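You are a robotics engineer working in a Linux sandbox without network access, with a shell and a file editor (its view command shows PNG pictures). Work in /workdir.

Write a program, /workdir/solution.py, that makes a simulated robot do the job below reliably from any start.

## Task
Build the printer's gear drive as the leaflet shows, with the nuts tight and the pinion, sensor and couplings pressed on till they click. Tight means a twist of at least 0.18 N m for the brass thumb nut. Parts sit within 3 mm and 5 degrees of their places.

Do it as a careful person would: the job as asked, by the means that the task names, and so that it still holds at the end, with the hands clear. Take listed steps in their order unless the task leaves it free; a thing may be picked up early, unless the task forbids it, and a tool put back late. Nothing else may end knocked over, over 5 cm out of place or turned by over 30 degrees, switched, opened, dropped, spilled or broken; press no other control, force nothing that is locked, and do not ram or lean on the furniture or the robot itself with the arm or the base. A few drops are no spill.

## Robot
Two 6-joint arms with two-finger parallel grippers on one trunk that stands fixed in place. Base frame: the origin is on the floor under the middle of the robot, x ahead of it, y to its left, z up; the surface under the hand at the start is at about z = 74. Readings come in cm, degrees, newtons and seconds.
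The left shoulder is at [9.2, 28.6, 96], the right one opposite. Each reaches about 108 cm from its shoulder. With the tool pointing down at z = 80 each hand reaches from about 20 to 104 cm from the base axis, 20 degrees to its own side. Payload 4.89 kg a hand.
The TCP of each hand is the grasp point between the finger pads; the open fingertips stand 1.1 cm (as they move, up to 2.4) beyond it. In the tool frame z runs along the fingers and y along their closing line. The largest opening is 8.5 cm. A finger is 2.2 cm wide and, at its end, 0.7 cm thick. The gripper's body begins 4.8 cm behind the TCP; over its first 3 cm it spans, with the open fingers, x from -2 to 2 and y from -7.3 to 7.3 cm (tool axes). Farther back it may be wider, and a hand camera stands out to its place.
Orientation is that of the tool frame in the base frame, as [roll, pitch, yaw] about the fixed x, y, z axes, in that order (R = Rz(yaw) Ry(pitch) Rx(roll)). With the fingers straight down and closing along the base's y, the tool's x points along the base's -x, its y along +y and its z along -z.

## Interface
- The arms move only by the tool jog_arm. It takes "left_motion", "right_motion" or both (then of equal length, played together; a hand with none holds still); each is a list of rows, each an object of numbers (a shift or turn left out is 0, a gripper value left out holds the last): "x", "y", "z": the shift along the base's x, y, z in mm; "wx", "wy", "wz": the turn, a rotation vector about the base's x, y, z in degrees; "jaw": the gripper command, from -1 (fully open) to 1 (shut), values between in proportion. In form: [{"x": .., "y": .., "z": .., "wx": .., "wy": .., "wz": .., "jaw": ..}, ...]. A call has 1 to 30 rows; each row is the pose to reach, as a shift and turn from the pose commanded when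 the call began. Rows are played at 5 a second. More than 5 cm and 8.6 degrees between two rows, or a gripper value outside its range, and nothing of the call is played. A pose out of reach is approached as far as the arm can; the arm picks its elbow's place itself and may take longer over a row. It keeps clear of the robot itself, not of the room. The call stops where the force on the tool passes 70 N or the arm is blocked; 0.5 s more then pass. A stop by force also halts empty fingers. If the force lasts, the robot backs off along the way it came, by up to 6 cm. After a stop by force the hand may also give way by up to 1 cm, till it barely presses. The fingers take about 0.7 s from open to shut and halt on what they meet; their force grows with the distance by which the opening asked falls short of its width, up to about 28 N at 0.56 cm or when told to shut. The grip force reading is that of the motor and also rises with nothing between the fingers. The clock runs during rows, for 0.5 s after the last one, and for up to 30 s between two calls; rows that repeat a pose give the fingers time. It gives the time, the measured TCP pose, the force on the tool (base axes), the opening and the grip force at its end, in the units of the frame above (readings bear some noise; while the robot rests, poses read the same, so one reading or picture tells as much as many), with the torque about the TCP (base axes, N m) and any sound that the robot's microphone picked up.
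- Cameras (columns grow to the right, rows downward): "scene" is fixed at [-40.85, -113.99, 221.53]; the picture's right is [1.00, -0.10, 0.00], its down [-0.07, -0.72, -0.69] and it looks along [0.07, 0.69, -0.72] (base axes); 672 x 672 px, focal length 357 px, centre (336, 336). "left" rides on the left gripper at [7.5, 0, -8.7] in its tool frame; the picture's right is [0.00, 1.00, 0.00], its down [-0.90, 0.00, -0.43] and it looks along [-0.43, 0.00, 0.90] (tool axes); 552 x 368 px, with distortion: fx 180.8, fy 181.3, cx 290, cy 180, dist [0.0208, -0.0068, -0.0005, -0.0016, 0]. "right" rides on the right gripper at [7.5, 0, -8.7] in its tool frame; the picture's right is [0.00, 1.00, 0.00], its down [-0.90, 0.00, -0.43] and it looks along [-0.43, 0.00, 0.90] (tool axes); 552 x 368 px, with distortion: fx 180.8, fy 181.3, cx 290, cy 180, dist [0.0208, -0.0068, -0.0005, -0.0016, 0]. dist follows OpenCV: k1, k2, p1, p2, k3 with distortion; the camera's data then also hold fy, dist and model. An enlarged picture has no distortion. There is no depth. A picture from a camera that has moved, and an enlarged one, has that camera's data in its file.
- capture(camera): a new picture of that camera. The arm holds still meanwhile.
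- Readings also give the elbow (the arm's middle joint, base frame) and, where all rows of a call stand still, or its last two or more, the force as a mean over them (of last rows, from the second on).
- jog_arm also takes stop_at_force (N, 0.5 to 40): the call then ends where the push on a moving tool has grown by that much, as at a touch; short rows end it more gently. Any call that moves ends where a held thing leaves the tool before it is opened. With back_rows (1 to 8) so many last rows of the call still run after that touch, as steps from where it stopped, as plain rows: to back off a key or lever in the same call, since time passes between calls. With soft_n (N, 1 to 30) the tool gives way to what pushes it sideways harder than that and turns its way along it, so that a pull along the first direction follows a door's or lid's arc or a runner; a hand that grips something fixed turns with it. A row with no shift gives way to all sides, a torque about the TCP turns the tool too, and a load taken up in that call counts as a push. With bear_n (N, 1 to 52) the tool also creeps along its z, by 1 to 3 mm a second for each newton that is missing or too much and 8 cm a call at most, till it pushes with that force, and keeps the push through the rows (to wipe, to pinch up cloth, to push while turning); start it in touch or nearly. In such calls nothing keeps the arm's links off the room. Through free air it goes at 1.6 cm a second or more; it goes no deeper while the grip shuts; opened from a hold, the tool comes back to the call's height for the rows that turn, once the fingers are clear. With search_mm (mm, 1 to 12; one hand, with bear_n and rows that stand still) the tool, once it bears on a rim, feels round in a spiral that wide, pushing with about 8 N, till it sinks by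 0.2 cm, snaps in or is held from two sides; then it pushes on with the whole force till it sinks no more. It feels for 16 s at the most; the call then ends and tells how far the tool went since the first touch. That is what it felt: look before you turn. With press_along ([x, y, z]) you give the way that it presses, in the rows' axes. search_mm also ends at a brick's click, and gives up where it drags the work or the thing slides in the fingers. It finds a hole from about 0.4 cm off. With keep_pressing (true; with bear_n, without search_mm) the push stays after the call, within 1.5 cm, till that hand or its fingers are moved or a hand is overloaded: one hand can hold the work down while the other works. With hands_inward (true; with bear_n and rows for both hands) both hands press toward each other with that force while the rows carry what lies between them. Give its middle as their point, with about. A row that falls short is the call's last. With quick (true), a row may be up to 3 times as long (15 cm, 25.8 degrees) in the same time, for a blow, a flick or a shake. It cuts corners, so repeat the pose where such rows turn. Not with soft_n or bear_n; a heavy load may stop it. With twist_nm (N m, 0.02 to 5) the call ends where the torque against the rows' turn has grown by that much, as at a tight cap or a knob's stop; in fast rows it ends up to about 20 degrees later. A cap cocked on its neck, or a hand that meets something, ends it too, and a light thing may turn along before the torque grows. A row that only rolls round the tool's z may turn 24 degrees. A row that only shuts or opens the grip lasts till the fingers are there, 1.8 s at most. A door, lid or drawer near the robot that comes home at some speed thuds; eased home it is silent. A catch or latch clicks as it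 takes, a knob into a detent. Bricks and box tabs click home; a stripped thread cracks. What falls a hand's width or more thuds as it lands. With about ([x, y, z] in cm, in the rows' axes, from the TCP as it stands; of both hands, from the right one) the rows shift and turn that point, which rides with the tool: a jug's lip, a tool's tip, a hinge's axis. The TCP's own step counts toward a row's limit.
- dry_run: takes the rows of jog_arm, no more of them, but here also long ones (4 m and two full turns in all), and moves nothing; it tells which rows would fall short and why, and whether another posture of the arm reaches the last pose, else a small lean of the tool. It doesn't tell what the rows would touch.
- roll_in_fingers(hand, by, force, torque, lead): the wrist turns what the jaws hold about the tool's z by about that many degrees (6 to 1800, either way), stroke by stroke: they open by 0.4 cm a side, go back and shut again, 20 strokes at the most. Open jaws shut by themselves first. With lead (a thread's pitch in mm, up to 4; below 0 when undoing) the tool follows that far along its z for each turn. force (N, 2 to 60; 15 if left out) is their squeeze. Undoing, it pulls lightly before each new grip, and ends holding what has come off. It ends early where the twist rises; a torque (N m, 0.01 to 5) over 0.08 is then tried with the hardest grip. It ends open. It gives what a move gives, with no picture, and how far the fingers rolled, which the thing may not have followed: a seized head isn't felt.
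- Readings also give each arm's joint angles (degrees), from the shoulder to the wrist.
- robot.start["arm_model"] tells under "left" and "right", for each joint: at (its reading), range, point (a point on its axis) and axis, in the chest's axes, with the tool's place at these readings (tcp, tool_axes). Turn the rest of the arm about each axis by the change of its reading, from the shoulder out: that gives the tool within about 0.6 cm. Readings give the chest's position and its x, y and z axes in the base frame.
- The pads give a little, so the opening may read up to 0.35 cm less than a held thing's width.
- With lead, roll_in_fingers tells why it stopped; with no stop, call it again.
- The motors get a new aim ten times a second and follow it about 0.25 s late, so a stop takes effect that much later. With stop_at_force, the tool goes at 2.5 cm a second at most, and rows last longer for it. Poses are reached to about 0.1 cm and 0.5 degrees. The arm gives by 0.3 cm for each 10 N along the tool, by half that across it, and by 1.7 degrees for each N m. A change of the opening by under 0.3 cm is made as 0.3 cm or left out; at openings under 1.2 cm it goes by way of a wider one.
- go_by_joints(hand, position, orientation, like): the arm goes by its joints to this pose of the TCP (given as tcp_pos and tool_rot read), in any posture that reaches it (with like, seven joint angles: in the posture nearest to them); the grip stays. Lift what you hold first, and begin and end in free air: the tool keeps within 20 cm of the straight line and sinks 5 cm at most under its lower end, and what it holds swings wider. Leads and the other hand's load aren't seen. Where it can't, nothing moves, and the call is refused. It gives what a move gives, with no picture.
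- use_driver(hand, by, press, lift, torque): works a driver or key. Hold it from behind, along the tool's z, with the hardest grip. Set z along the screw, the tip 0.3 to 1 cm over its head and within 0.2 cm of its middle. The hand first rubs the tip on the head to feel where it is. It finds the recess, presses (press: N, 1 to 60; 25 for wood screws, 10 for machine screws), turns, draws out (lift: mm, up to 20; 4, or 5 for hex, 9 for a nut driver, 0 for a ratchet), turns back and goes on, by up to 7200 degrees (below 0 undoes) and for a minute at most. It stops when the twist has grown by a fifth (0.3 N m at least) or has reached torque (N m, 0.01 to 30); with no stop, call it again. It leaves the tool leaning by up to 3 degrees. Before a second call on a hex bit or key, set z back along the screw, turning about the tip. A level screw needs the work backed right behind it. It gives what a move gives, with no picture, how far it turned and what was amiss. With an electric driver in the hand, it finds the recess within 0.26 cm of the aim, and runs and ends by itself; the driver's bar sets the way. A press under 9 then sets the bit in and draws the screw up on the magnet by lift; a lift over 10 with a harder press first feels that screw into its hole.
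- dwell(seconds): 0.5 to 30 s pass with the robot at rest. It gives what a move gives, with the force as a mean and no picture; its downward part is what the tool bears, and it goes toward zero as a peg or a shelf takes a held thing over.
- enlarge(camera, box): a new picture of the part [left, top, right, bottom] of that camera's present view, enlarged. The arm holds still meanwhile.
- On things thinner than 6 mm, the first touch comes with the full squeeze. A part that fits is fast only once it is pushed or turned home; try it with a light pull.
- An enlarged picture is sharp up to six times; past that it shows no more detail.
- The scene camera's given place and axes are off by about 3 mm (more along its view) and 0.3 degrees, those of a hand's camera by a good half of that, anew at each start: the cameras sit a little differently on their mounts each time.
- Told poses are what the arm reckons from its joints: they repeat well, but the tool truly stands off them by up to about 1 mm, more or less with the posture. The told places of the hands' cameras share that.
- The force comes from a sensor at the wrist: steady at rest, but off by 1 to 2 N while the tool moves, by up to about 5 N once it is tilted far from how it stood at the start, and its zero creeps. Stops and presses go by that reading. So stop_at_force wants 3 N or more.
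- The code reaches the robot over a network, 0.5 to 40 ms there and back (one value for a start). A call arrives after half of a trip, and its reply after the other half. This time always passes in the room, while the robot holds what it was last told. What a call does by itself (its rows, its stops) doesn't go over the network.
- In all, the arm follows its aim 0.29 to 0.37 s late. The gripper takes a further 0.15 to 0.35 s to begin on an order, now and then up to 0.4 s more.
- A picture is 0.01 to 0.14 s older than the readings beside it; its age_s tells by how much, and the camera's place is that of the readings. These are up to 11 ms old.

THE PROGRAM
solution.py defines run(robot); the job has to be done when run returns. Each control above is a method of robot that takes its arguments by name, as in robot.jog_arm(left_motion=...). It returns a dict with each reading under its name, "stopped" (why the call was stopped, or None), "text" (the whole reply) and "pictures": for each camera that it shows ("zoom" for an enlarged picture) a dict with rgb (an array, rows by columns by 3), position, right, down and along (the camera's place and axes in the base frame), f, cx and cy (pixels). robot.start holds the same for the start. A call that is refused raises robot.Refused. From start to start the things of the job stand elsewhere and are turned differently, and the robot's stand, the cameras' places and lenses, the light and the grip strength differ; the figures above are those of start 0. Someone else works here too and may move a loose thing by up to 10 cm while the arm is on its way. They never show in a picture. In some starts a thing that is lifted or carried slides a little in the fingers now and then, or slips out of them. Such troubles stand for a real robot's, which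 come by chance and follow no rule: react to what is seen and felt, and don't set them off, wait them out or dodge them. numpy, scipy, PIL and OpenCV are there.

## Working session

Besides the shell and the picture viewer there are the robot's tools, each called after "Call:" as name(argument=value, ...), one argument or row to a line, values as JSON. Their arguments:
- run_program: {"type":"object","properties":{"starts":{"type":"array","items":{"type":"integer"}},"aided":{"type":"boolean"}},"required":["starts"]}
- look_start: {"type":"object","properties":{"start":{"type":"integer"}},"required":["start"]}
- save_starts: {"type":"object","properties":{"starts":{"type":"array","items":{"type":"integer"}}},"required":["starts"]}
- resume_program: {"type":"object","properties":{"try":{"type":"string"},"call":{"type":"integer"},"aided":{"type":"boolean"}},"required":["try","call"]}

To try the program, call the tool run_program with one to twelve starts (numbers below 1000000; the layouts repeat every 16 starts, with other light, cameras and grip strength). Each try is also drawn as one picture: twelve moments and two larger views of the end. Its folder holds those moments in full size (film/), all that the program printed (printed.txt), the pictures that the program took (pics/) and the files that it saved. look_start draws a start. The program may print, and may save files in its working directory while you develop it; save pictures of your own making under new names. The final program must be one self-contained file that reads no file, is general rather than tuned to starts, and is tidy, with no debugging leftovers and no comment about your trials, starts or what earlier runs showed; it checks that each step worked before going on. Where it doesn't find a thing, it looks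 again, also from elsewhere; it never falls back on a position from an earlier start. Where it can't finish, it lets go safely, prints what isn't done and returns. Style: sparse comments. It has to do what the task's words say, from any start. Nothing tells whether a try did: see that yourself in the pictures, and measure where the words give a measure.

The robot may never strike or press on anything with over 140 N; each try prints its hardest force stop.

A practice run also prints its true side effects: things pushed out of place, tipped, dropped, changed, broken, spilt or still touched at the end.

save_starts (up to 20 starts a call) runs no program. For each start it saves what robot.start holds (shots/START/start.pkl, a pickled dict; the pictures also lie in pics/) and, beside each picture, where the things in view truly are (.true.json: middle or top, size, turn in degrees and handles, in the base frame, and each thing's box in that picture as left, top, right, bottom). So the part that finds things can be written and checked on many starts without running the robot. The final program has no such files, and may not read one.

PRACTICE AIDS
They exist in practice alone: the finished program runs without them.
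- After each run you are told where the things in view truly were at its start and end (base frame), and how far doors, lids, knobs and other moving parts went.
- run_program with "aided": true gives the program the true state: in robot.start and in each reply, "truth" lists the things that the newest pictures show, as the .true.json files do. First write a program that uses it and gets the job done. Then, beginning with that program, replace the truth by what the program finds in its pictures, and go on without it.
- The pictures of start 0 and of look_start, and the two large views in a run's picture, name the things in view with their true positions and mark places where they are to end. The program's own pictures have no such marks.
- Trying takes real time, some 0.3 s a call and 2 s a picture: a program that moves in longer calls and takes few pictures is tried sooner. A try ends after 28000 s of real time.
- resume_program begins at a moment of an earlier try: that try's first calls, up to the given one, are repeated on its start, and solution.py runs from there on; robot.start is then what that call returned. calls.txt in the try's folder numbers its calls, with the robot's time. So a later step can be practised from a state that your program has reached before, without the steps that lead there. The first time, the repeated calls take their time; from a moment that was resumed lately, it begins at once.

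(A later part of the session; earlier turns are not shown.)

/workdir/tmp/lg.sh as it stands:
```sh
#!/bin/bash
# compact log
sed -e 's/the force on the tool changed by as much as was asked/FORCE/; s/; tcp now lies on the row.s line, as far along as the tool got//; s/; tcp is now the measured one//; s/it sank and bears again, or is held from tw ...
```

```bash
cd /workdir && for s in 62 65; do echo "#### $s"; tmp/lg.sh 019_start$s | tail -62 | cut -c1-190; done; cat tmp/rv.py | head -40
```

```text
#### 62
[59 120s] plan ('right', 'seat', 'cost 1.03 w 1.2 tilt 0 lean 0 tip [-0.0, -0.6, 0.8]')
[61 128s] right {'stop_at_force': 6} [57.93, -0.63, 77.15] F [-0.2, 0.2, 0.4] Tz 0.0 w 2.21 
[63 132s] right {'stop_at_force': 10} [57.93, -0.62, 81.14] F [-0.3, 0.3, 0.5] Tz -0.02 w 1.2 
[67 140s] INJECTED [6.74, 0.52, 12.93]
[67 140s] !! fit_part it slipped out of the fingers
[69 143s] frame [81.86, -6.26] 0.02 sc 0.76
[69 143s] review ['sensor [93.73, -4.16, 75.05] tilt 3 sc 0.57']
[69 143s] found sensor [93.73, -4.16, 75.05] tilt 3 sc 0.57 missing 0
[69 143s] plan ('right', 'seat', 'cost 2.69 w 2.6 tilt 9 lean 7 tip [-0.41, 0.0, 0.91]')
[71 154s] examine 1 sensor [93.51, -4.07, 76.07] tilt 90 sc 0.65
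[71 154s] plan None
[73 170s] examine 2 sensor [93.64, -4.17, 75.1] tilt 180 sc 0.69
[73 170s] plan None
[76 192s] right {'stop_at_force': 3} [92.85, -4.53, 78.51] F [-0.6, -0.4, 1.3] Tz 0.01 w 0.0 FORCE
[78 195s] right {'stop_at_force': 6} [92.95, -5.74, 78.42] F [-0.6, 0.3, 2.1] Tz 0.0 w 0.0 FORCE
[79 196s] !! pick it can't be gripped as it lies
[81 200s] frame [81.85, -6.24] -0.11 sc 0.77
[81 200s] review ['sensor [93.88, -4.7, 75.06] tilt 177 sc 0.68']
[81 200s] found sensor [93.88, -4.7, 75.06] tilt 177 sc 0.68 missing 0
[81 200s] plan None
[83 211s] examine 1 sensor [93.89, -4.7, 75.1] tilt 180 sc 0.74
[83 211s] plan None
[85 217s] examine 2 sensor [93.87, -4.71, 75.1] tilt 180 sc 0.69
[85 217s] plan None
[88 227s] right {'stop_at_force': 3} [93.01, -5.08, 78.48] F [-0.1, 0.2, 1.7] Tz 0.02 w 0.0 FORCE
[90 230s] right {'stop_at_force': 6} [91.2, -7.45, 78.3] F [0.2, 0.7, 0.4] Tz -0.01 w 0.0 
[91 232s] !! pick it can't be gripped as it lies
[93 237s] frame [81.88, -6.28] -0.06 sc 0.77
[93 237s] review ['sensor [93.87, -4.71, 75.1] tilt 180 sc 0.69']
[93 237s] found sensor [93.87, -4.71, 75.1] tilt 180 sc 0.69 missing 0
[93 237s] plan None
[95 240s] examine 1 sensor [94.01, -4.78, 75.1] tilt 180 sc 0.76
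[95 240s] plan None
[97 247s] examine 2 sensor [93.96, -4.83, 75.1] tilt 180 sc 0.63
[97 247s] plan None
[100 255s] right {'stop_at_force': 3} [93.15, -5.2, 78.46] F [-0.6, -0.1, 2.1] Tz 0.01 w 0.0 FORCE
[102 258s] right {'stop_at_force': 6} [93.17, -4.36, 78.47] F [-1.0, 1.6, 3.6] Tz 0.01 w 0.0 FORCE
[103 259s] !! pick it can't be gripped as it lies
[105 263s] frame [81.85, -6.27] -0.09 sc 0.77
[105 263s] review ['sensor [94.25, -3.79, 75.1] tilt 177 sc 0.68']
[105 263s] found sensor [94.25, -3.79, 75.1] tilt 177 sc 0.68 missing 0
[105 263s] plan None
[107 275s] examine 1 sensor [94.3, -3.76, 75.1] tilt 180 sc 0.75
[107 275s] plan None
[109 280s] examine 2 sensor [94.29, -3.76, 75.1] tilt 180 sc 0.71
[109 280s] plan None
[112 289s] right {'stop_at_force': 3} [93.43, -4.09, 78.52] F [-0.3, 0.3, 1.2] Tz -0.01 w 0.0 FORCE
[114 292s] right {'stop_at_force': 6} [93.16, -2.21, 78.47] F [-0.6, 0.7, 2.3] Tz 0.01 w 0.0 FORCE
[115 294s] !! pick it can't be gripped as it lies
[117 297s] frame [81.86, -6.24] -0.06 sc 0.78
[117 297s] review ['sensor [94.84, -1.28, 74.64] tilt 98 sc 0.55']
[117 297s] found sensor [94.84, -1.28, 74.64] tilt 98 sc 0.55 missing 0
[117 297s] plan ('right', 'lay', 'cost 10.96 w 2.6 tilt 22 lean 120 tip [-0.14, 0.0, 0.61]')
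[119 306s] examine 1 sensor [94.17, -1.65, 75.05] tilt 174 sc 0.75
[119 306s] plan None
[121 322s] examine 2 sensor [94.07, -1.69, 75.1] tilt 180 sc 0.71
[121 322s] plan None
[124 334s] right {'stop_at_force': 3} [93.23, -1.97, 78.51] F [-0.2, 0.2, 1.1] Tz 0.0 w 0.0 FORCE
[126 338s] right {'stop_at_force': 6} [92.8, -4.96, 78.28] F [-0.6, 0.9, 0.5] Tz -0.03 w 0.0 
[127 339s] !! pick it can't be gripped as it lies
[127 339s] !! mount the sensor couldn't be fitted
[128 344s] end cpu 133 MB 208
#### 65
[482 1235s] frame [81.83, -6.22] 0.11 sc 0.52
[484 1303s] roll_in_fingers right {'hand': 'right', 'by': 1800, 'force': 20, 'torque': 0.27, 'lead': 1.0} [86.23, -16.48, 83.2] F [-0.7, 0.6, 0.5] Tz 0.0 w 3.88 fingers rolled: 1060.0 | stro
[485 1303s] frame [81.74, -6.23] 0.12 sc 0.52
[487 1372s] roll_in_fingers right {'hand': 'right', 'by': 1800, 'force': 20, 'torque': 0.27, 'lead': 1.0} [86.21, -16.53, 83.03] F [-0.3, 0.8, 0.2] Tz 0.0 w 3.84 fingers rolled: 1060.0 | str
[488 1372s] frame [81.73, -6.23] 0.15 sc 0.52
[490 1393s] roll_in_fingers right {'hand': 'right', 'by': 1800, 'force': 20, 'torque': 0.27, 'lead': 1.0} [86.26, -16.49, 82.97] F [0.1, 0.6, -0.3] Tz 0.0 w 3.84 fingers rolled: 39.0 | strok
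[493 1396s] frame [81.79, -6.24] 0.13 sc 0.62
[493 1396s] verified nut 0.81 absent [('nut', 0.17)]
[493 1396s] == nut front stud
[493 1396s] plan None
[495 1406s] examine 1 nut [82.52, -18.85, 74.75] tilt 0 sc 0.89
[495 1406s] plan None
[497 1418s] examine 2 nut [82.52, -18.8, 74.75] tilt 0 sc 0.74
[497 1418s] plan None
[497 1418s] !! approach the place can't be reached
[499 1433s] frame [81.82, -6.26] 0.14 sc 0.64
[499 1433s] review ['nut [82.52, -18.8, 74.75] tilt 0 sc 0.74']
[499 1433s] found nut [82.52, -18.8, 74.75] tilt 0 sc 0.74 missing 0
[499 1433s] plan None
[501 1443s] examine 1 nut [82.52, -18.84, 74.75] tilt 0 sc 0.92
[501 1443s] plan None
[503 1457s] examine 2 nut [82.53, -18.83, 74.75] tilt 0 sc 0.83
[503 1457s] plan None
[503 1457s] !! approach the place can't be reached
[505 1472s] frame [81.81, -6.26] 0.11 sc 0.64
[505 1472s] review []
[507 1475s] found nut [82.5, -18.91, 74.75] tilt 1 sc 0.91 missing 0
[507 1475s] plan None
[509 1486s] examine 1 nut [82.52, -18.86, 74.75] tilt 0 sc 0.92
[509 1486s] plan None
[511 1499s] examine 2 nut [82.54, -18.82, 74.75] tilt 0 sc 0.76
[511 1499s] plan None
[511 1499s] !! approach the place can't be reached
[513 1516s] frame [81.78, -6.26] 0.11 sc 0.63
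[513 1516s] review []
[515 1518s] found nut [82.55, -18.84, 74.74] tilt 3 sc 0.86 missing 0
[515 1518s] plan None
[517 1531s] examine 1 nut [82.5, -18.86, 74.75] tilt 0 sc 0.92
[517 1531s] plan None
[519 1546s] examine 2 nut [82.51, -18.82, 74.75] tilt 0 sc 0.76
[519 1546s] plan None
[519 1546s] !! approach the place can't be reached
[521 1563s] frame [81.81, -6.25] 0.13 sc 0.62
[521 1563s] review ['nut [82.51, -18.82, 74.75] tilt 0 sc 0.76']
[521 1563s] found nut [82.51, -18.82, 74.75] tilt 0 sc 0.76 missing 0
[521 1563s] plan None
[523 1576s] examine 1 nut [82.51, -18.86, 74.75] tilt 0 sc 0.91
[523 1576s] plan None
[525 1591s] examine 2 nut [82.5, -18.8, 74.75] tilt 0 sc 0.77
[525 1591s] plan None
[525 1591s] !! approach the place can't be reached
[527 1608s] frame [81.8, -6.27] 0.1 sc 0.63
[527 1608s] review ['nut [82.5, -18.8, 74.75] tilt 0 sc 0.77']
[527 1608s] found nut [82.5, -18.8, 74.75] tilt 0 sc 0.77 missing 0
[527 1608s] plan None
[529 1621s] examine 1 nut [82.53, -18.82, 74.75] tilt 0 sc 0.93
[529 1621s] plan None
[531 1637s] examine 2 nut [82.51, -18.79, 74.75] tilt 0 sc 0.77
[531 1637s] plan None
[531 1637s] !! approach the place can't be reached
[531 1637s] !! mount the nut couldn't be fitted
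[532 1655s] end cpu 401 MB 208
"""Run viewer. python3 rv.py RUN n1 n2 ... -> m0.png (n = call number in log; nearest look at or before)"""
from dev import *
import json
def load_run(name):
    d=glob.glob(f'/workdir/runs/{name}')[0]; out=[]
    with open(d+'/states.pkl','rb') as f:
        while True:
            try: out.append(pickle.load(f))
            except EOFError: break
    pics=sorted(glob.glob(d+'/pics/*_zoom.png'),key=lambda p:int(os.path.basename(p).split('_')[0]))
    for s,p in zip(out,pics): s['pic']=p
    if len(pics)!=len(out): print('count differs',len(pics),len(out))
    return out
def view_of(s):
    rgb=cv2.imread(s['pic'])[:,:,::-1].copy(); w=s['width']
    return View(dict(rgb=rgb,f=s['f'],cx=s['c'][0]+.5,cy=s['c'][1]+.5),s['T'],[Body(Shape(finger_blocks(w)+link_blocks(w)+PALM[:1]),s['tool'])])
def scene_of(s):
    sc=Scene(); sc.frame=s['frame'] is not None and Body(FRAME,s['frame']); sc.boards=[Body(BOARDS[i],T) for i,T in s['boards']]
    sc.leaflet=Body(LEAFLET,s['leaflet']) if s['leaflet'] is not None else None
    sc.loose=[Part(Body(KINDS[n],T),c) for n,T,c in s['loose']]; sc.mounted=[Part(Body(KINDS[n],T),c) for n,T,c in s['mounted']]
    return sc
def at(states,n): return [s for s in states if s['n']<=n][-1]
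if __name__=='__main__':
    st=load_run(sys.argv[1]); ims=[]; raw='-r' in sys.argv
    for n in [int(a) for a in sys.argv[2:] if a!='-r']:
        s=at(st,n); v=view_of(s); sc=scene_of(s)
        bodies=([sc.frame] if sc.frame else [])+sc.loose+sc.mounted+([Body(KINDS[s['load']],s['tool']@s['rel'])] if s['load'] else [])
        im=draw(v,[] if raw else bodies,1); k=min(1,640/im.shape[1])
        ims.append(label(cv2.resize(im,None,fx=k,fy=k,interpolation=cv2.INTER_AREA),f"{s['n']} {s['side']} {s['load']}"))
    sheet(ims,min(len(ims),2 if len(ims)<5 else 3),'m0.png')
```

```bash
cd /workdir/tmp && python rv.py 019_start68 293 295 299 305 307 303 -r && cp m0.png m1.png && python rv.py 019_start70 427 429 432 435 -r && cat t32.py t33.py && cat dev.py | head -40
```

```text
"""verbose examine: RUN:kind:n1[:n2]"""
from rv import *
import dev,time
D=lambda p: p and f"{p.kind.name} {np.round(p.middle,2).tolist()} t{angle(p.axis,Z):.0f} s{p.score:.2f} low {p.corners()[:,2].min():.2f}"
_p=dev.polish
def pol(b,*a,**k):
    o=_p(b,*a,**k); print('     polish',np.round(b.middle,1),f't{angle(b.axis,Z):.0f} ->',D(o)); return o
dev.polish=pol
_i=Scene.identify
def ide(s,v,e,b,k,so):
    o=_i(s,v,e,b,k,so); print('   identify',k[0].colour,int(b.sum()),D(o)); return o
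Scene.identify=ide
_c=Scene.candidates
def can(s,v,e,b,k,th):
    o=_c(s,v,e,b,k,th); [print('      cand',D(p),f'm {s.merit(p,v,e):.0f}',np.round(overlap(p,v,e),2),s.sunk(p)) for p in o]; return o
Scene.candidates=can
for a in sys.argv[1:]:
    r,k,*ns=a.split(':'); st=load_run(r if '_' in r else '016_start'+r); kind=KINDS[k]; s=at(st,int(ns[0])); sc=scene_of(s)
    p=min([p for p in sc.loose if p.kind is kind],key=lambda p:np.linalg.norm(p.middle-s['point'])); vs=[]; print(a,D(p))
    for n in ns:
        vs.append(view_of(at(st,int(n)))); p=p and sc.examine(p,vs); print('  =>',D(p))
"""verbose review: RUN:kind:overview_n:review_n"""
import sys; args=sys.argv[1:]; sys.argv[1:]=[]
from t32 import *
ims=[]
for a in args:
    r,k,*ns=a.split(':'); st=load_run(r if '_' in r else '016_start'+r); kind=KINDS[k]
    s0,s=at(st,int(ns[0])),at(st,int(ns[1])); v=view_of(s); sc=scene_of(s); print(a,s0['n'],s['n'])
    sc.track_frame(v); v.compare(view_of(s0),s0['frame']@inv(sc.frame.T)); sc.classify(v); e=sc.evidence(v,kind.colour); old=list(sc.loose); sc.scan(v,kind)
    im=v.rgb.copy(); im[e>0]=(im[e>0]*.5+(127,0,0)); im[v.changed&(e<=0)]=(im[v.changed&(e<=0)]*.5+(0,0,127)); ims+=[cv2.resize(x,None,fx=1.5,fy=1.5) for x in (draw(v,[p for p in sc.loose if p not in old],1),im)]
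sheet(ims,2,'m0.png')
import sys,glob,pickle,os
import numpy as np, cv2
np.set_printoptions(precision=3,suppress=True,linewidth=170)
for f in sorted(glob.glob('/workdir/src/[a-y]_*.py')): exec(compile(open(f).read(),f,'exec'))
def camT(p):
    M=np.c_[p['right'],p['down'],p['along']]; u,_,v=np.linalg.svd(M); return pose(u@v,p['position'])
def V(p): return View(p,camT(p))
def draw(view,bodies,k=1,crop=None,col=(0,0,255),covers=()):
    im=cv2.resize(view.rgb[:,:,::-1],None,fx=k,fy=k,interpolation=cv2.INTER_CUBIC).copy()
    for b in bodies:
        P,_,t=b.edges(view.eye,list(covers)+view.covers)
        for q,tt in zip((view.project(P)+0.5)*k-0.5,t):
            if abs(q).max()<1e4: cv2.circle(im,(int(q[0]*16),int(q[1]*16)),14,(255,0,255) if tt else col,-1,cv2.LINE_AA,4)
    if crop:
        c=(view.project(bodies[0].middle)+.5)*k; h=crop*view.scale(bodies[0].middle)*k
        im=cv2.resize(cv2.getRectSubPix(im,(int(2*h),int(2*h)),(float(c[0]),float(c[1]))),(240,240),interpolation=cv2.INTER_AREA)
    return im[::-1,::-1].copy()
def sheet(ims,n,f):
    h=max(i.shape[0] for i in ims); w=max(i.shape[1] for i in ims)
    ims=[cv2.copyMakeBorder(i,0,h-i.shape[0],0,w-i.shape[1],0) for i in ims]
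    while len(ims)%n: ims.append(np.zeros_like(ims[0]))
    cv2.imwrite('/workdir/tmp/'+f,np.vstack([np.hstack(ims[i:i+n]) for i in range(0,len(ims),n)]))
def label(im,t):
    for i,l in enumerate(str(t).split('\n')): cv2.putText(im,l,(3,14+15*i),0,.45,(0,0,0),3); cv2.putText(im,l,(3,14+15*i),0,.45,(0,255,255),1)
    return im
```

View /workdir/tmp/m1.png

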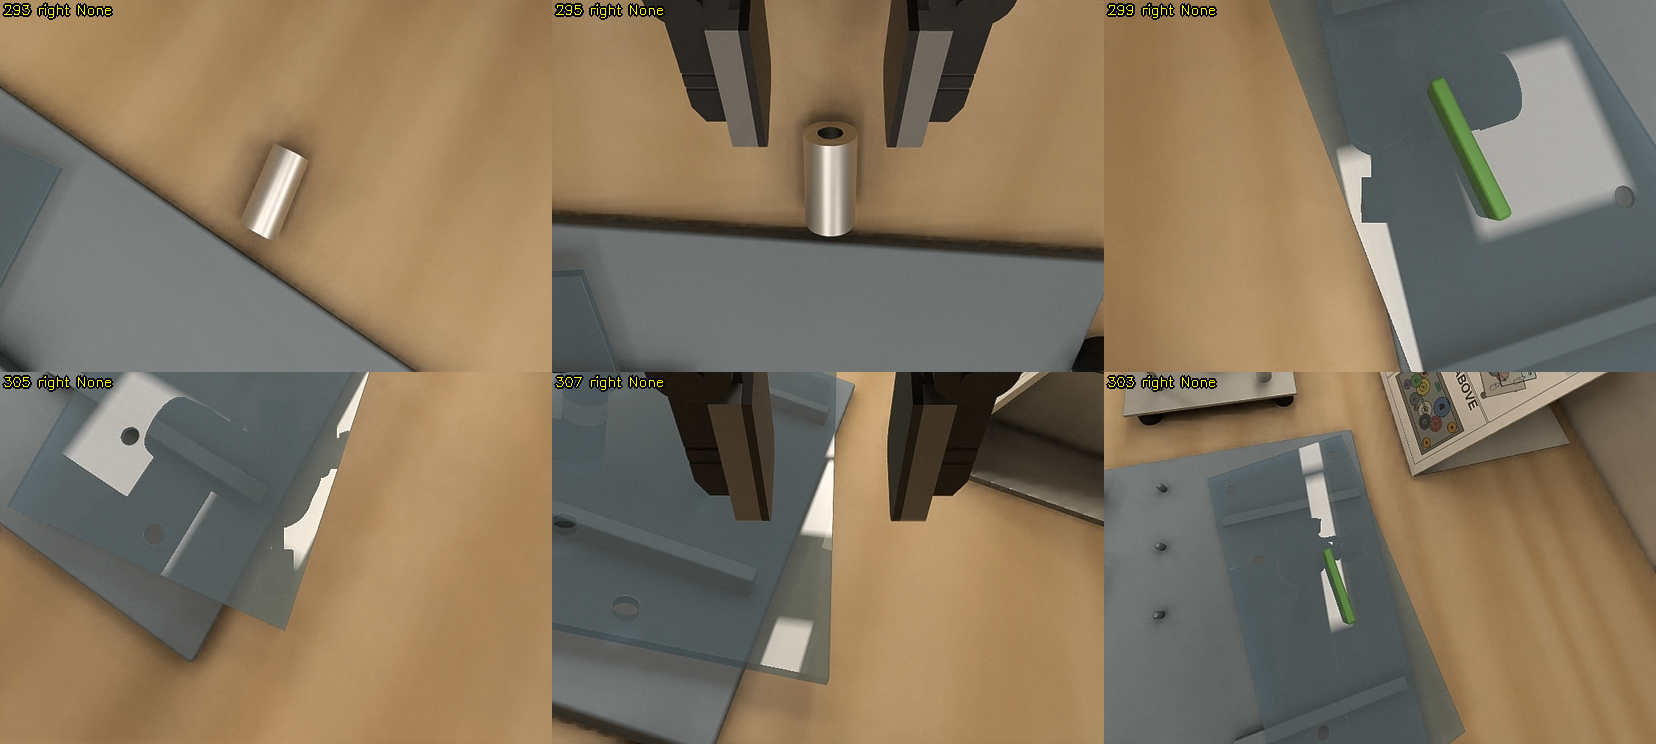

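View /workdir/tmp/m0.png

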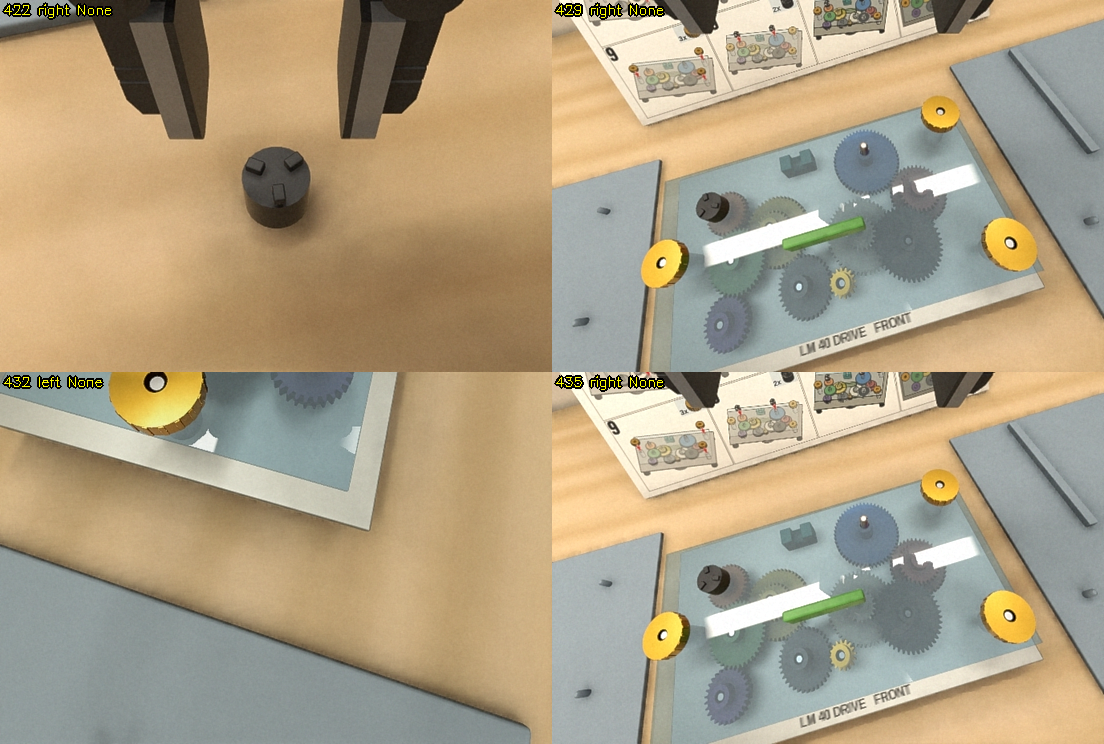

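```bash
cd /workdir/tmp && python t32.py 019_start68:sleeve:293:295 2>&1 | cut -c1-150 | head -60; cat ../src/b_parts.py
```

```text
019_start68:sleeve:293:295 sleeve [77.65, -41.59, 74.62] t89 s0.79 low 73.90
      cand sleeve [77.98, -41.51, 74.7] t90 s0.56 low 73.99 m 182 [   0.68 1107.7 ] False
      cand sleeve [77.68, -41.52, 75.56] t31 s0.41 low 74.00 m 101 [   0.77 2282.3 ] False
      cand sleeve [77.78, -41.55, 74.7] t89 s0.45 low 73.98 m 97 [   0.72 1209.4 ] False
      cand sleeve [77.6, -40.92, 75.4] t1 s0.31 low 73.99 m 60 [   0.79 1995.3 ] False
   identify grey 2599 sleeve [77.98, -41.51, 74.7] t90 s0.56 low 73.99
     polish [ 78.  -41.5  74.7] t90 -> sleeve [77.72, -41.58, 74.73] t95 s0.74 low 73.92
     polish [ 77.6 -41.6  74.6] t89 -> sleeve [77.71, -41.53, 74.64] t90 s0.73 low 73.94
  => sleeve [77.71, -41.53, 74.7] t90 s0.73 low 74.00
      cand sleeve [77.73, -42.13, 75.4] t4 s0.41 low 73.96 m 245 [   0.75 3436.8 ] False
      cand sleeve [77.68, -41.57, 75.28] t59 s0.39 low 73.96 m 146 [   0.79 3480.7 ] False
      cand sleeve [77.62, -41.95, 75.53] t13 s0.35 low 74.01 m 106 [   0.8 3644.5] False
      cand sleeve [77.59, -41.09, 74.67] t90 s0.35 low 73.96 m 101 [   0.71 2581.4 ] False
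   identify grey 3815 None
     polish [ 77.7 -41.5  74.7] t90 -> sleeve [77.64, -41.71, 74.7] t90 s0.62 low 73.99
     polish [ 77.7 -42.1  75.4] t4 -> sleeve [77.73, -42.13, 75.4] t5 s0.41 low 73.94
     polish [ 77.6 -41.5  74.7] t89 -> sleeve [77.65, -41.65, 74.6] t89 s0.82 low 73.88
     polish [ 77.7 -41.6  75.3] t60 -> sleeve [77.68, -41.6, 75.26] t57 s0.42 low 73.91
     polish [ 77.6 -41.9  75.3] t60 -> sleeve [77.69, -42.45, 76.2] t52 s0.69 low 74.78
      cand sleeve [77.65, -41.65, 74.6] t89 s0.82 low 73.88 m 846 [   0.65 1691.2 ] False
      cand sleeve [77.69, -42.45, 76.2] t52 s0.69 low 74.78 m 404 [   0.59 1773.5 ] False
      cand sleeve [77.73, -42.13, 75.4] t5 s0.41 low 73.94 m 236 [   0.75 3398.1 ] False
      cand sleeve [77.68, -41.6, 75.26] t57 s0.42 low 73.91 m 183 [   0.79 3475.3 ] False
     polish [ 77.7 -41.7  74.6] t89 -> sleeve [77.68, -41.66, 74.63] t89 s0.59 low 73.91
     polish [ 77.7 -42.5  76. ] t2 -> sleeve [77.67, -42.5, 75.97] t2 s0.36 low 74.54
     polish [ 77.7 -41.6  74.6] t89 -> sleeve [77.68, -41.66, 74.63] t89 s0.60 low 73.91
     polish [ 77.6 -42.   75.6] t52 -> sleeve [77.64, -42.02, 75.63] t52 s0.52 low 74.20
     polish [ 77.8 -42.5  76. ] t4 -> sleeve [77.8, -42.48, 75.97] t3 s0.35 low 74.53
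     polish [ 77.7 -41.6  75.2] t59 -> sleeve [77.71, -41.59, 75.23] t57 s0.44 low 73.88
  => None


# The frame: x to its back, y to its left, z up from the plate. Pins are (x, y, height).
TABLE = 74.0
PLATE = TABLE + 3.0
PINS = {
    "pinion": (-3.79, 0.0, 1.39), "idler": (-3.34, 2.56, 2.57), "main": (-1.33, -2.07, 2.57),
    "drum": (3.8, -4.08, 4.07), "step": (0.27, -7.04, 2.57), "bridge": (-2.68, -4.97, 2.57),
    "reduction": (0.62, 4.0, 2.57), "clutch": (-4.03, 7.79, 2.57), "fuser": (2.71, 7.51, 4.07),
    "relay": (-0.74, 6.91, 2.57), "left stud": (0.0, 10.6, 4.47), "back stud": (4.4, -10.22, 4.47),
    "front stud": (-4.4, -10.22, 4.47),
}
STUDS = ("left stud", "back stud", "front stud")
SHAFTS = ("fuser", "drum")
TAB = (5.05, 1.39, 0.43)
PLACES = {**PINS, "tab": TAB, "studs": (0.0, 0.0, 4.47)}
LOWER, UPPER, GEAR_TOP = (0.0, 0.85), (0.95, 1.75), 2.7
SLEEVE_TOP, COVER_TOP = 2.8, 3.1
SEAT_HEIGHTS = {"cover": SLEEVE_TOP, "nut": COVER_TOP, "coupling": 3.15}
PRESSED = ("sensor", "pinion", "coupling")
GEARS = ("idler", "main", "drum", "step", "bridge", "reduction", "clutch", "fuser", "relay")
STEPS = ([("sensor", "tab"), ("pinion", "pinion")] + [(name, name) for name in GEARS] + [("sleeve", stud) for stud in STUDS]
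         + [("cover", "studs")] + [("nut", stud) for stud in STUDS] + [("coupling", shaft) for shaft in SHAFTS])
SPINS = np.array([pose(turn(Z, degrees)) for degrees in range(0, 360, 15)])


def bore(z, r=0.31, x=0.0, y=0.0):
    return ring_edges(np.array([x, y, z]), r, 0.07)


def outline(half_x, half_y, z):
    c = [(-half_x, -half_y, z), (half_x, -half_y, z), (half_x, half_y, z), (-half_x, half_y, z)]
    return [line_edges(c[i - 1], c[i], 0.12) for i in range(4)]


class Kind(Shape):
    """A kind of part: its colour, the range of its brightness against the wood's, and how many the drive has."""

    def __init__(self, name, colour, solids, marks, gap=0.15, count=1, shade=(-9, 9), reversible=False):
        super().__init__(solids, marks, gap)
        self.name, self.colour, self.count, self.shade, self.reversible = name, colour, count, shade, reversible
        self.least_score = 0.45 if colour in ("grey", "yellow") else 0.3
        self.round = isinstance(solids[0], Rod)
        self.coloured = Shape(solids[1:] if name == "cover" else solids)
        self.skin = np.concatenate([s.surface(0.5) for s in solids])
        self.spins = SPINS[::1 if self.round else 24 if name == "cover" else 12]
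        self.flip = pose(turn(X, 180), Z * self.height)
        self.ends = np.array([np.eye(4), self.flip][:1 + reversible])
        self.attitudes = self.families()
        self.centre = np.average([s.middle for s in solids], axis=0, weights=[s.half.prod() for s in solids])
        self.lowest = min(self.lift(family[0]) for family in self.attitudes)

    def families(self):
        """The ways it may lie, each with its turns about the vertical."""
        if self.name == "cover":
            return [[turn(Z, yaw) for yaw in range(0, 360, 6)]]
        if not self.round:
            faces = [turn(X, 90)] + [turn(Y, tilt) for tilt in (0, 70, 90, 110, 180)]
            return [[turn(Z, yaw) @ face for yaw in range(0, 360, 15)] for face in faces]
        tilts = range(0, 91 if self.reversible else 181, 15)
        return [[turn(axis, tilt) for axis in circle(max(1, round(24 * np.sin(np.radians(tilt)))))] for tilt in tilts]

    def lift(self, R):
        return ((self.centre - self.corners) @ R[2]).max()

    def odds(self, R):
        """How likely it is to rest this way."""
        if R[2, 2] > 0.993:
            return 1.0
        return np.exp((self.lowest - self.lift(R)) / 2.5) * (0.92 if R[2, 2] > -0.5 else 0.8)


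def gear(name, colour, lower=None, upper=None, foot=None, **more):
    solids = [Rod(lower, *LOWER, teeth=True) if lower else Rod(foot or 0.6, 0, UPPER[0])]
    if upper:
        solids.append(Rod(upper, *UPPER, teeth=True))
    solids.append(Rod(0.6, UPPER[1] if upper else LOWER[1], GEAR_TOP))
    return Kind(name, colour, solids, [bore(0), bore(GEAR_TOP)], reversible=not (lower or foot), **more)


KINDS = {kind.name: kind for kind in (
    gear("main", "grey", 2.5, 1.09, shade=(-0.25, 9)), gear("idler", "grey", 1.91, shade=(-1.2, 0)),
    gear("bridge", "grey", None, 2.32, shade=(-9, -0.4)), gear("step", "red", 2.11, 1.42), gear("drum", "blue", 2.7),
    gear("reduction", "yellow", 2.5, 1.27), gear("relay", "green", None, 2.08), gear("fuser", "orange", None, 1.6),
    gear("clutch", "purple", None, 1.52, 1.1),
    Kind("pinion", "yellow", [Rod(0.89, 0, 0.82, teeth=True), Rod(0.6, 0.82, 2.2)], [bore(0), bore(2.2)], 0.12),
    Kind("sensor", "teal", [Block(-0.6, 0.6, -1.3, 1.3, 0, 1.42), Block(-0.6, 0.6, -1.3, -0.41, 1.42, 2.2),
                            Block(-0.6, 0.6, 0.41, 1.3, 1.42, 2.2)], outline(0.25, 0.7, 0)),
    Kind("sleeve", "grey", [Rod(0.705, 0, SLEEVE_TOP)], [bore(0, 0.325), bore(SLEEVE_TOP, 0.325)], 0.12, 3, (-0.8, 9), True),
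    Kind("nut", "yellow", [Rod(0.7, 0, 0.48), Rod(1.32, 0.48, 1.5)], [bore(0, 0.33), bore(1.5, 0.33)], 0.12, 3),
    Kind("coupling", "grey", [Rod(0.9, 0, 1.4), Rod(0.6, 1.4, 1.7, sharp=False)], [bore(0)], 0.12, 2, (-9, -0.35)),
    Kind("cover", "green", [Block(-6, 6, -11.8, 11.8, 0, 0.3), Block(-1.41, -0.81, -2.6, 2.6, 0.3, 2.3)],
         [bore(0.3, 0.36, *PINS[name][:2]) for name in STUDS + SHAFTS], 0.3),
)}
FRAME = Shape([Block(-7.16, 7.16, -12.43, 12.43, -0.3, 0), Block(TAB[0] - 0.22, TAB[0] + 0.22, TAB[1] - 0.7, TAB[1] + 0.7, 0, TAB[2])]
              + [Rod(0.295, 0, h - 0.176, x, y) for x, y, h in PINS.values()],
              [bore(h, 0.176, x, y) for x, y, h in PINS.values()], 0.3)
FEET = Shape([Rod(0.9, TABLE - PLATE, -0.3, x, y) for x in (-6, 6) for y in (-11.3, 11.3)])
BOARD = Block(-12.5, 12.5, -13.5, 13.5, -0.6, 0)
BOARDS = (Shape([BOARD] + [Rod(0.25, 0, 1.2, x, y) for x in (-8.4, 0, 8.4) for y in (-8.83, 0, 8.83)], gap=0.3),
          Shape([BOARD] + [Rod(0.25, 0, 1.2, -4.25, y) for y in (1.6, 6.1, 10.6)]
                + [Block(0.1, 11.8, y - 0.38, y + 0.38, 0, 0.8) for y in (-7.05, 7.05)], gap=0.3))
LEAFLET = Shape([Block(-0.3, 12, -21.3, 21.3, -4, 28.5)])
LEAFLET_LEAN = 20
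```

```bash
cd /workdir && cat src/c_see.py; grep -n "truth\|coupling" runs/019_start70/printed.txt | head; ls runs/019_start70 runs/019_start70/film | head -40
```

```text
# Colours are log(red / green) and log(blue / green), less those of the wooden top; a third figure is log brightness.
WOOD, BOARD_TONE, PLATE_TONE = (0.18, -0.3, 4.8), (-0.25, 0.34, -0.13), (-0.15, 0.23, 0.15)
COLOURS = [("grey", -0.15, 0.25), ("yellow", -0.02, -0.46), ("yellow", 0.1, -0.8), ("wood", 0, 0), ("wood", 0.05, -0.1),
           ("board", -0.25, 0.34), ("board", -0.3, 0.4), ("blue", -0.52, 0.63), ("purple", 0.08, 0.72), ("red", 0.55, 0.16),
           ("green", -0.57, -0.27), ("orange", 0.37, -0.22), ("orange", 0.45, -0.65), ("teal", -0.89, 0.23)]


def disc(radius):
    return cv2.getStructuringElement(cv2.MORPH_ELLIPSE, (2 * int(radius + 0.5) + 1,) * 2)


class View:
    """An enlarged picture with its camera's pose (axes: right, down, along)."""

    def __init__(self, picture, T, covers=()):
        self.rgb, self.T, self.covers = picture["rgb"], T, list(covers)
        self.f, self.centre = picture["f"], np.array([picture["cx"], picture["cy"]]) - 0.5
        self.size = np.array(self.rgb.shape[1::-1])
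        self.blurs, self.changed = {}, False

    @property
    def eye(self):
        return self.T[:3, 3]

    def project(self, points):
        d = (points - self.eye) @ self.T[:3, :3]
        return d[..., :2] / np.maximum(d[..., 2:], 0.1) * self.f + self.centre

    def scale(self, point):
        return self.f / max((point - self.eye) @ self.T[:3, 2], 1.0)

    def inside(self, pixels, border=2):
        return ((pixels > border) & (pixels < self.size - 1 - border)).all(-1)

    def ground(self, pixels, z):
        d = (np.asarray(pixels, float) - self.centre) / self.f
        rays = np.concatenate([d, np.ones_like(d[..., :1])], -1) @ self.T[:3, :3].T
        return self.eye + rays * (z - self.eye[2]) / np.minimum(rays[..., 2:], -0.02)

    def sample(self, pixels, blur):
        level = max(0, int(round(2 * np.log2(max(blur, 0.1) / 0.8))))
        if level not in self.blurs:
            self.blurs[level] = cv2.GaussianBlur(self.rgb * np.float32(256), (0, 0), 0.8 * 2 ** (level / 2)).astype(np.uint16)
        return cv2.remap(self.blurs[level], pixels.astype(np.float32), None, cv2.INTER_LINEAR, borderMode=cv2.BORDER_REPLICATE) / 256

    def paint(self, bodies, grow=0.0):
        mask = np.zeros(self.size[::-1], np.uint8)
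        for body in bodies:
            rim = int(2 * grow * min(self.scale(body.middle), 60))
            for solid in body.shape.solids:
                pixels = self.project(apply(body.T, solid.corners()))
                hull = cv2.convexHull(np.clip(pixels, -2e4, 2e4).round().astype(np.int32))
                cv2.fillConvexPoly(mask, hull, 1)
                if rim:
                    cv2.polylines(mask, [hull], True, 1, rim)
        return mask > 0

    def classify(self, surfaces=()):
        """Names each pixel's colour, with the picture balanced on the surfaces that should show, wood by default."""
        logs = np.log(cv2.GaussianBlur(self.rgb.astype(np.float32), (0, 0), 1.0) + 4)
        tone = logs @ np.array([[1, 0, 0.33], [-1, -1, 0.34], [0, 1, 0.33]], np.float32)
        off = tone.copy()
        for body, expected in surfaces:
            mask = self.paint([body])
            off[mask] = tone[mask] - expected
        off, shift = off[::6, ::6].reshape(-1, 3), np.array(WOOD)
        for reach in (0.2, 0.14, 0.1, 0.07, 0.05):
            near = np.linalg.norm(off[:, :2] - shift[:2], axis=1) < reach
            if near.sum() > 30:
                shift = np.median(off[near], axis=0)
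        u, v, self.light = np.moveaxis(tone - shift.astype(np.float32), 2, 0)
        self.labels = np.argmin([np.hypot(u - a, v - b) for _, a, b in COLOURS], axis=0).astype(np.uint8)
        glare = self.rgb[..., :2].min(2) > 232
        self.labels[glare] = self.rgb[..., 2][glare] < 195

    def compare(self, earlier, shift):
        """Marks what has changed since an earlier view from this place; shift takes the frame back to where it stood then."""
        grid = np.stack(np.meshgrid(*map(np.arange, self.size)), -1)
        pixels = earlier.project(apply(shift, self.ground(grid, PLATE + 1.4)))
        now, then = (np.log(picture + 10).astype(np.float32) for picture in (self.sample(grid, 1.1), earlier.sample(pixels, 1.1)))
        now -= np.median(now - then, axis=(0, 1))
        change = np.maximum(now - cv2.dilate(then, disc(1.5)), cv2.erode(then, disc(1.5)) - now).max(2)
        change = cv2.GaussianBlur(np.clip(change, 0, 0.12) * earlier.inside(pixels), (0, 0), 2) > 0.035
        self.changed = binary_fill_holes(cv2.morphologyEx(change.astype(np.uint8), cv2.MORPH_CLOSE, disc(6)))

    def mask(self, colour):
        return np.array([name == colour for name, _, _ in COLOURS])[self.labels]


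def match_edges(body, view, spread, covers=()):
    """For each shown edge point: its place, the direction across it, the way to the picture's edge, and how much that tells."""
    points, along, toothed = body.edges(view.eye, list(covers) + view.covers)
    pixels = view.project(points)
    keep = view.inside(pixels, 4)
    points, along, toothed, pixels = points[keep], along[keep], toothed[keep], pixels[keep]
    across = unit(np.cross(along, points - view.eye))
    per_cm = (view.project(points + 0.01 * across) - pixels) * 100
    tangent = unit(view.project(points + 0.01 * along) - pixels)
    per_cm -= tangent * (per_cm * tangent).sum(1, keepdims=True)
    way, strength = np.zeros(len(points)), np.zeros(len(points))
    scale = view.scale(body.middle)
    for group, least in ((~toothed, 0.8 / scale), (toothed, max(0.8 / scale, 0.07))):
        if not group.any():
            continue
        blur = max(spread / 3, least)
        wide = max(spread, 1.5 * blur)
        steps = np.arange(-12, 13) * wide / 5
        line = pixels[group, None] + steps[:, None] * per_cm[group, None]
        colours = view.sample(line, blur * scale)
        slope = np.linalg.norm(colours[:, 2:] - colours[:, :-2], axis=2) / (0.4 * wide) * max(blur, 1.3 / scale)
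        steps = steps[1:-1]
        contrast = slope / (colours[:, 1:-1].mean(2) + 15)
        worth = contrast / (contrast + 0.1) * np.exp(-0.5 * (steps / wide) ** 2)
        worth[:, 1:-1] *= (slope[:, 1:-1] >= slope[:, 2:]) & (slope[:, 1:-1] >= slope[:, :-2])
        best = worth[:, 1:-1].argmax(1) + 1
        rows = np.arange(len(best))
        a, b, c = slope[rows, best - 1], slope[rows, best], slope[rows, best + 1]
        way[group] = steps[best] + np.clip(0.5 * (a - c) / np.minimum(a - 2 * b + c, -1e-6), -0.5, 0.5) * wide / 5
        strength[group] = (worth[rows, best] > 0) / (1 + (0.04 / (contrast[rows, best] + 1e-6)) ** 2)
        if group is not toothed:
            cross = np.stack([unit(per_cm[group]), -unit(per_cm[group]), tangent[group], -tangent[group]], 1)
            round_it = view.sample((pixels[group] + way[group, None] * per_cm[group])[:, None] + cross, blur * scale)
            over, beside = ((round_it[:, ::2] - round_it[:, 1::2]) ** 2).sum(2).T
            strength[group] *= over / (over + 4 * beside + 1e-6)
    slack = np.where(toothed, max(spread, 0.1), max(spread, 1.2 / scale))
    return points, across, way, strength, slack, np.where(toothed, 0.4, 1.0)


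COARSE = (0.4, 0.3, 0.2, 0.14, 0.1, 0.07, 0.05, 0.035, 0.025)
FINE = COARSE[3:]


def edge_rows(body, view, spread, covers):
    points, across, way, strength, slack, _ = match_edges(body, view, spread, covers)
    weight = np.sqrt(strength / (1 + (2 * way / slack) ** 2)) / slack / 4
    return points, across * weight[:, None], way * weight


def solve(rows, gaps):
    return np.linalg.lstsq(np.concatenate(rows), np.concatenate(gaps), rcond=None)[0]


def fit(body, views, leeway, spreads=COARSE, covers=(), axes=np.eye(3), floor=0.0):
    """The body moved onto the pictures' edges. Leeway: expected error about (degrees) and along (cm) the axes."""
    stiff = np.kron(np.eye(2), axes.T) / np.r_[np.radians(leeway[:3]), leeway[3:]][:, None]
    body, moved = Body(body.shape, body.T), np.zeros(6)
    for spread in spreads:
        rows, gaps = [stiff], [-stiff @ moved]
        for view in views:
            points, across, way = edge_rows(body, view, spread, covers)
            rows.append(np.c_[np.cross(points - body.middle, across), across])
            gaps.append(way)
        step = solve(rows, gaps)
        sink = floor - 0.12 - apply(nudged(body.T, step, body.middle), body.shape.corners)[:, 2].min()
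        if sink > 0:
            step = solve(rows + [[[0, 0, 0, 0, 0, 300]]], gaps + [[300 * (step[5] + sink)]])
        body.T = nudged(body.T, step, body.middle)
        moved += step
    return body


def edge_score(body, views, covers=(), spread=0.04):
    """The share of the body's edges that the pictures show."""
    way, strength, slack, weight = np.concatenate([match_edges(body, view, spread, covers)[2:] for view in views], axis=1)
    return (weight * strength * np.exp(-0.5 * (way / slack) ** 2)).sum() / max(weight.sum(), 30)


def calibrate(frame, views):
    """The frame's place at its known height and the camera's error on its mount that together suit all the views."""
    frame, error, moved = Body(frame.shape, frame.T), np.eye(4), np.zeros(12)
    stiff = 1 / np.r_[np.radians([0.05, 0.05, 10]), 2, 2, 0.005, np.radians([0.15] * 3), [0.25] * 3]
    for spread in COARSE + COARSE[-1:]:
        rows, gaps = [np.diag(stiff)], [-stiff * moved]
        for view in views:
            points, across, way = edge_rows(frame, view, spread, ())
            R = view.T[:3, :3]
            rows.append(np.c_[np.cross(points - frame.middle, across), across, -np.cross(points - view.eye, across) @ R, -across @ R])
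            gaps.append(way)
        step = solve(rows, gaps)
        frame.T = nudged(frame.T, step[:6], frame.T[:3, 3])
        change = nudged(np.eye(4), step[6:], np.zeros(3))
        error, moved = error @ change, moved + step
        for view in views:
            view.T = view.T @ change
    return frame, error
1:coupling for drum: it slipped out of the fingers
2:coupling for drum: it isn't where it was seen
3:coupling for drum: it isn't where it was seen
4:coupling for drum: it isn't where it was seen
5:coupling for drum: it isn't where it was seen
6:coupling for drum: it isn't where it was seen
7:Stopped: the coupling couldn't be fitted. Not done: coupling (drum)
runs/019_start70:
calls.txt
film
film.png
log.txt
pics
printed.txt
solution.py
states.pkl

runs/019_start70/film:
00_0s.png
01_41s.png
02_86s.png
03_136s.png
04_203s.png
05_287s.png
06_461s.png
07_646s.png
08_916s.png
09_1131s.png
10_1398s.png
11_1574s.png
```

```bash
cd /workdir && for s in 63 64 66 67 69 71; do echo "#### $s"; tmp/lg.sh 019_start$s | grep -B3 -A4 "isn't where\|grip missed\|can't be gripped" | grep -v "frame \[\|plan (\|verified\|^--" | cut -c1-150 | head -56; done
```

```text
#### 63
[161 375s] left {} [86.9, 16.81, 83.58] F [0.4, 0.6, -0.2] Tz -0.01 w 2.25 hardest press of base, trunk or arm so far: 64 N
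[162 375s] examine 2 GONE step [87.56, 17.24, 75.95] tilt 0 sc 0.86
[162 375s] !! pick it isn't where it was seen
[163 383s] left {} [47.96, 52.04, 105.02] F [0.2, 0.2, -0.5] Tz 0.0 w 2.25 hardest press of base, trunk or arm so far: 64 N
[164 388s] right {} [86.03, -0.95, 95.44] F [-0.8, 1.2, -0.4] Tz -0.04 w 8.48 hardest press of base, trunk or arm so far: 64 N
[165 388s] review ['sleeve [85.12, -16.51, 75.39] tilt 2 sc 0.76']
[321 749s] left {} [81.62, 7.34, 94.47] F [0.0, 0.8, -0.4] Tz -0.01 w 4.91 hardest press of base, trunk or arm so far: 64 N
[322 749s] examine 1 GONE sleeve [79.59, 0.05, 83.22] tilt 32 sc 0.46
[322 749s] !! pick it isn't where it was seen
[323 754s] left {} [86.07, 2.31, 95.04] F [-0.4, 0.9, -0.7] Tz -0.05 w 8.53 hardest press of base, trunk or arm so far: 64 N
[324 754s] review ['sleeve [85.07, -16.52, 75.39] tilt 1 sc 0.80', 'sleeve [80.0, -0.14, 78.3] tilt 73 sc 0.55']
[324 754s] found sleeve [80.0, -0.14, 78.3] tilt 73 sc 0.55 missing 0
[332 792s] left {} [79.78, -0.81, 81.5] F [-0.5, 0.0, 1.8] Tz 0.0 w 0.0 hardest press of base, trunk or arm so far: 64 N
[333 795s] left {'stop_at_force': 6} [82.59, -2.12, 81.34] F [-0.2, 1.1, -0.2] Tz -0.01 w 0.0 hardest press of base, trunk or arm so far: 64 N
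[334 797s] left {} [82.61, -2.12, 85.32] F [0.2, 0.5, -1.1] Tz 0.0 w 0.0 hardest press of base, trunk or arm so far: 64 N
[334 797s] !! pick it can't be gripped as it lies
[335 800s] left {} [86.07, 2.34, 95.07] F [-0.1, 0.6, -0.7] Tz -0.03 w 8.53 hardest press of base, trunk or arm so far: 64 N
[336 800s] review ['sleeve [85.07, -16.52, 75.39] tilt 1 sc 0.80', 'sleeve [79.87, -0.1, 80.28] tilt 52 sc 0.46']
[336 800s] found sleeve [79.87, -0.1, 80.28] tilt 52 sc 0.46 missing 0
[344 847s] left {} [80.18, -1.11, 81.63] F [-0.3, 0.1, 2.3] Tz 0.0 w 0.0 hardest press of base, trunk or arm so far: 64 N
[345 849s] left {'stop_at_force': 6} [82.89, -2.22, 81.43] F [-0.3, 0.8, -0.5] Tz 0.0 w 0.0 hardest press of base, trunk or arm so far: 64 N
[346 851s] left {} [82.93, -2.22, 85.42] F [0.0, 1.4, -0.8] Tz 0.0 w 0.0 hardest press of base, trunk or arm so far: 64 N
[346 851s] !! pick it can't be gripped as it lies
[347 853s] left {} [86.07, 2.3, 95.11] F [-0.2, 0.4, -0.9] Tz -0.02 w 8.53 hardest press of base, trunk or arm so far: 64 N
[348 853s] review ['sleeve [85.07, -16.52, 75.39] tilt 1 sc 0.80', 'sleeve [80.67, -0.5, 78.07] tilt 71 sc 0.64']
[348 853s] found sleeve [80.67, -0.5, 78.07] tilt 71 sc 0.64 missing 0
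[403 1032s] left {} [47.98, 52.03, 104.94] F [0.2, 0.5, -0.3] Tz 0.0 w 8.48 hardest press of base, trunk or arm so far: 64 N
[404 1036s] right {} [88.03, -19.43, 89.05] F [-0.9, 0.6, -0.4] Tz 0.01 w 4.96 hardest press of base, trunk or arm so far: 64 N
[405 1036s] examine 1 GONE sleeve [82.69, -14.26, 77.69] tilt 102 sc 0.64
[405 1036s] !! pick it isn't where it was seen
[406 1042s] right {} [48.09, -51.87, 105.09] F [-1.5, 1.0, 0.1] Tz 0.0 w 4.96 hardest press of base, trunk or arm so far: 64 N
[407 1046s] left {} [86.19, 2.27, 95.11] F [-0.4, 0.9, -1.2] Tz -0.03 w 8.48 hardest press of base, trunk or arm so far: 64 N
[408 1046s] review ['sleeve [85.1, -16.46, 75.39] tilt 1 sc 0.88', 'sleeve [82.92, -16.03, 74.7] tilt 91 sc 0.68']
[444 1142s] right {} [79.94, -1.11, 91.18] F [-0.7, 0.9, -0.4] Tz 0.0 w 4.96 hardest press of base, trunk or arm so far: 64 N
[445 1142s] examine 1 GONE sleeve [80.0, -8.67, 79.84] tilt 75 sc 0.46
[445 1142s] !! pick it isn't where it was seen
[446 1146s] right {} [86.0, -0.81, 95.57] F [-1.8, 0.9, -0.9] Tz -0.04 w 8.44 hardest press of base, trunk or arm so far: 64 N
[447 1146s] review []
[447 1146s] found sleeve [64.69, 0.38, 74.63] tilt 90 sc 0.60 missing 0
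[450 1156s] right {} [61.4, 1.37, 80.7] F [-0.9, 1.4, -1.5] Tz -0.05 w 2.44 hardest press of base, trunk or arm so far: 64 N
[451 1156s] examine 2 GONE sleeve [64.67, 0.32, 74.69] tilt 90 sc 0.65
[451 1156s] !! pick it isn't where it was seen
[452 1159s] right {} [85.97, -0.93, 95.53] F [-1.3, 1.5, -0.4] Tz -0.05 w 8.53 hardest press of base, trunk or arm so far: 64 N
[453 1159s] review []
[454 1166s] right {} [68.45, 7.01, 96.12] F [-0.2, 0.9, -0.8] Tz 0.0 w 8.53 hardest press of base, trunk or arm so far: 64 N
#### 64
[58 121s] examine 1 sensor [57.91, 0.05, 75.12] tilt 2 sc 0.73
[60 125s] examine 2 GONE sensor [57.91, 0.05, 75.12] tilt 2 sc 0.73
[60 125s] !! pick it isn't where it was seen
[63 140s] review []
[63 140s] found sensor [63.55, 1.78, 75.11] tilt 3 sc 0.41 missing 0
[250 560s] == fuser fuser
[252 563s] examine 1 GONE fuser [84.68, 44.94, 75.98] tilt 1 sc 0.85
[252 563s] !! pick it isn't where it was seen
[254 568s] review []
[254 568s] found fuser [82.55, 45.14, 75.94] tilt 2 sc 0.89 missing 0
#### 66
[163 409s] examine 1 pinion [72.76, -0.57, 75.1] tilt 180 sc 0.77
[165 418s] examine 2 GONE pinion [72.76, -0.57, 75.1] tilt 180 sc 0.77
[165 418s] !! pick it isn't where it was seen
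[168 428s] review ['main [75.12, -8.47, 81.16] tilt 131 sc 0.52', 'sleeve [88.52, -16.05, 74.69] tilt 91 sc 0.67', 'pinion [72.75, -0.66, 75.08] tilt 
[168 428s] found pinion [72.75, -0.66, 75.08] tilt 0 sc 0.87 missing 0
[216 558s] == main main
[218 561s] examine 1 GONE main [75.12, -8.47, 81.16] tilt 131 sc 0.52
[218 561s] !! pick it isn't where it was seen
[220 565s] review ['sleeve [88.49, -16.05, 74.69] tilt 92 sc 0.69']
[220 565s] found main [89.23, 22.14, 75.93] tilt 2 sc 0.85 missing 0
[234 591s] found main [81.6, 5.8, 79.84] tilt 14 sc 0.45 missing 0
[236 603s] examine 1 GONE main [81.6, 5.8, 79.84] tilt 14 sc 0.45
[236 603s] !! pick it isn't where it was seen
[238 614s] review ['sleeve [88.49, -16.05, 74.69] tilt 92 sc 0.69', 'main [81.36, 5.79, 80.76] tilt 14 sc 0.45', 'sleeve [82.31, 8.51, 79.28] tilt 2 s
[238 614s] found main [81.36, 5.79, 80.76] tilt 14 sc 0.45 missing 0
[708 2084s] examine 2 nut [71.7, -20.92, 75.35] tilt 0 sc 0.81
[710 2090s] right {'stop_at_force': 6} [71.66, -20.92, 77.34] F [0.3, 0.4, 0.3] Tz 0.03 w 3.57 
[713 2094s] !! pick the grip missed
[715 2096s] review []
[715 2096s] found nut [71.7, -20.92, 75.35] tilt 0 sc 0.81 missing 0
[717 2099s] examine 1 GONE nut [71.7, -20.92, 75.35] tilt 0 sc 0.81
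[717 2099s] !! pick it isn't where it was seen
[719 2103s] review []
[719 2103s] found nut [75.07, -24.9, 75.3] tilt 1 sc 0.88 missing 0
#### 67
[122 275s] == main main
[125 283s] examine 1 GONE main [75.29, -8.79, 82.19] tilt 91 sc 0.48
[125 283s] !! pick it isn't where it was seen
[128 294s] review ['fuser [91.61, 11.3, 75.41] tilt 47 sc 0.80', 'sleeve [76.24, -16.51, 75.41] tilt 1 sc 0.80']
[128 294s] found main [81.41, 30.85, 76.06] tilt 4 sc 0.83 missing 0
#### 69
[318 735s] examine 1 sleeve [57.08, 1.05, 74.69] tilt 90 sc 0.58
[320 741s] examine 2 GONE sleeve [57.08, 1.05, 74.69] tilt 90 sc 0.58
[320 741s] !! pick it isn't where it was seen
[323 750s] review ['sleeve [66.02, -0.02, 75.44] tilt 180 sc 0.60']
[325 757s] found sleeve [66.01, -0.03, 75.44] tilt 180 sc 0.80 missing 0
#### 71
```

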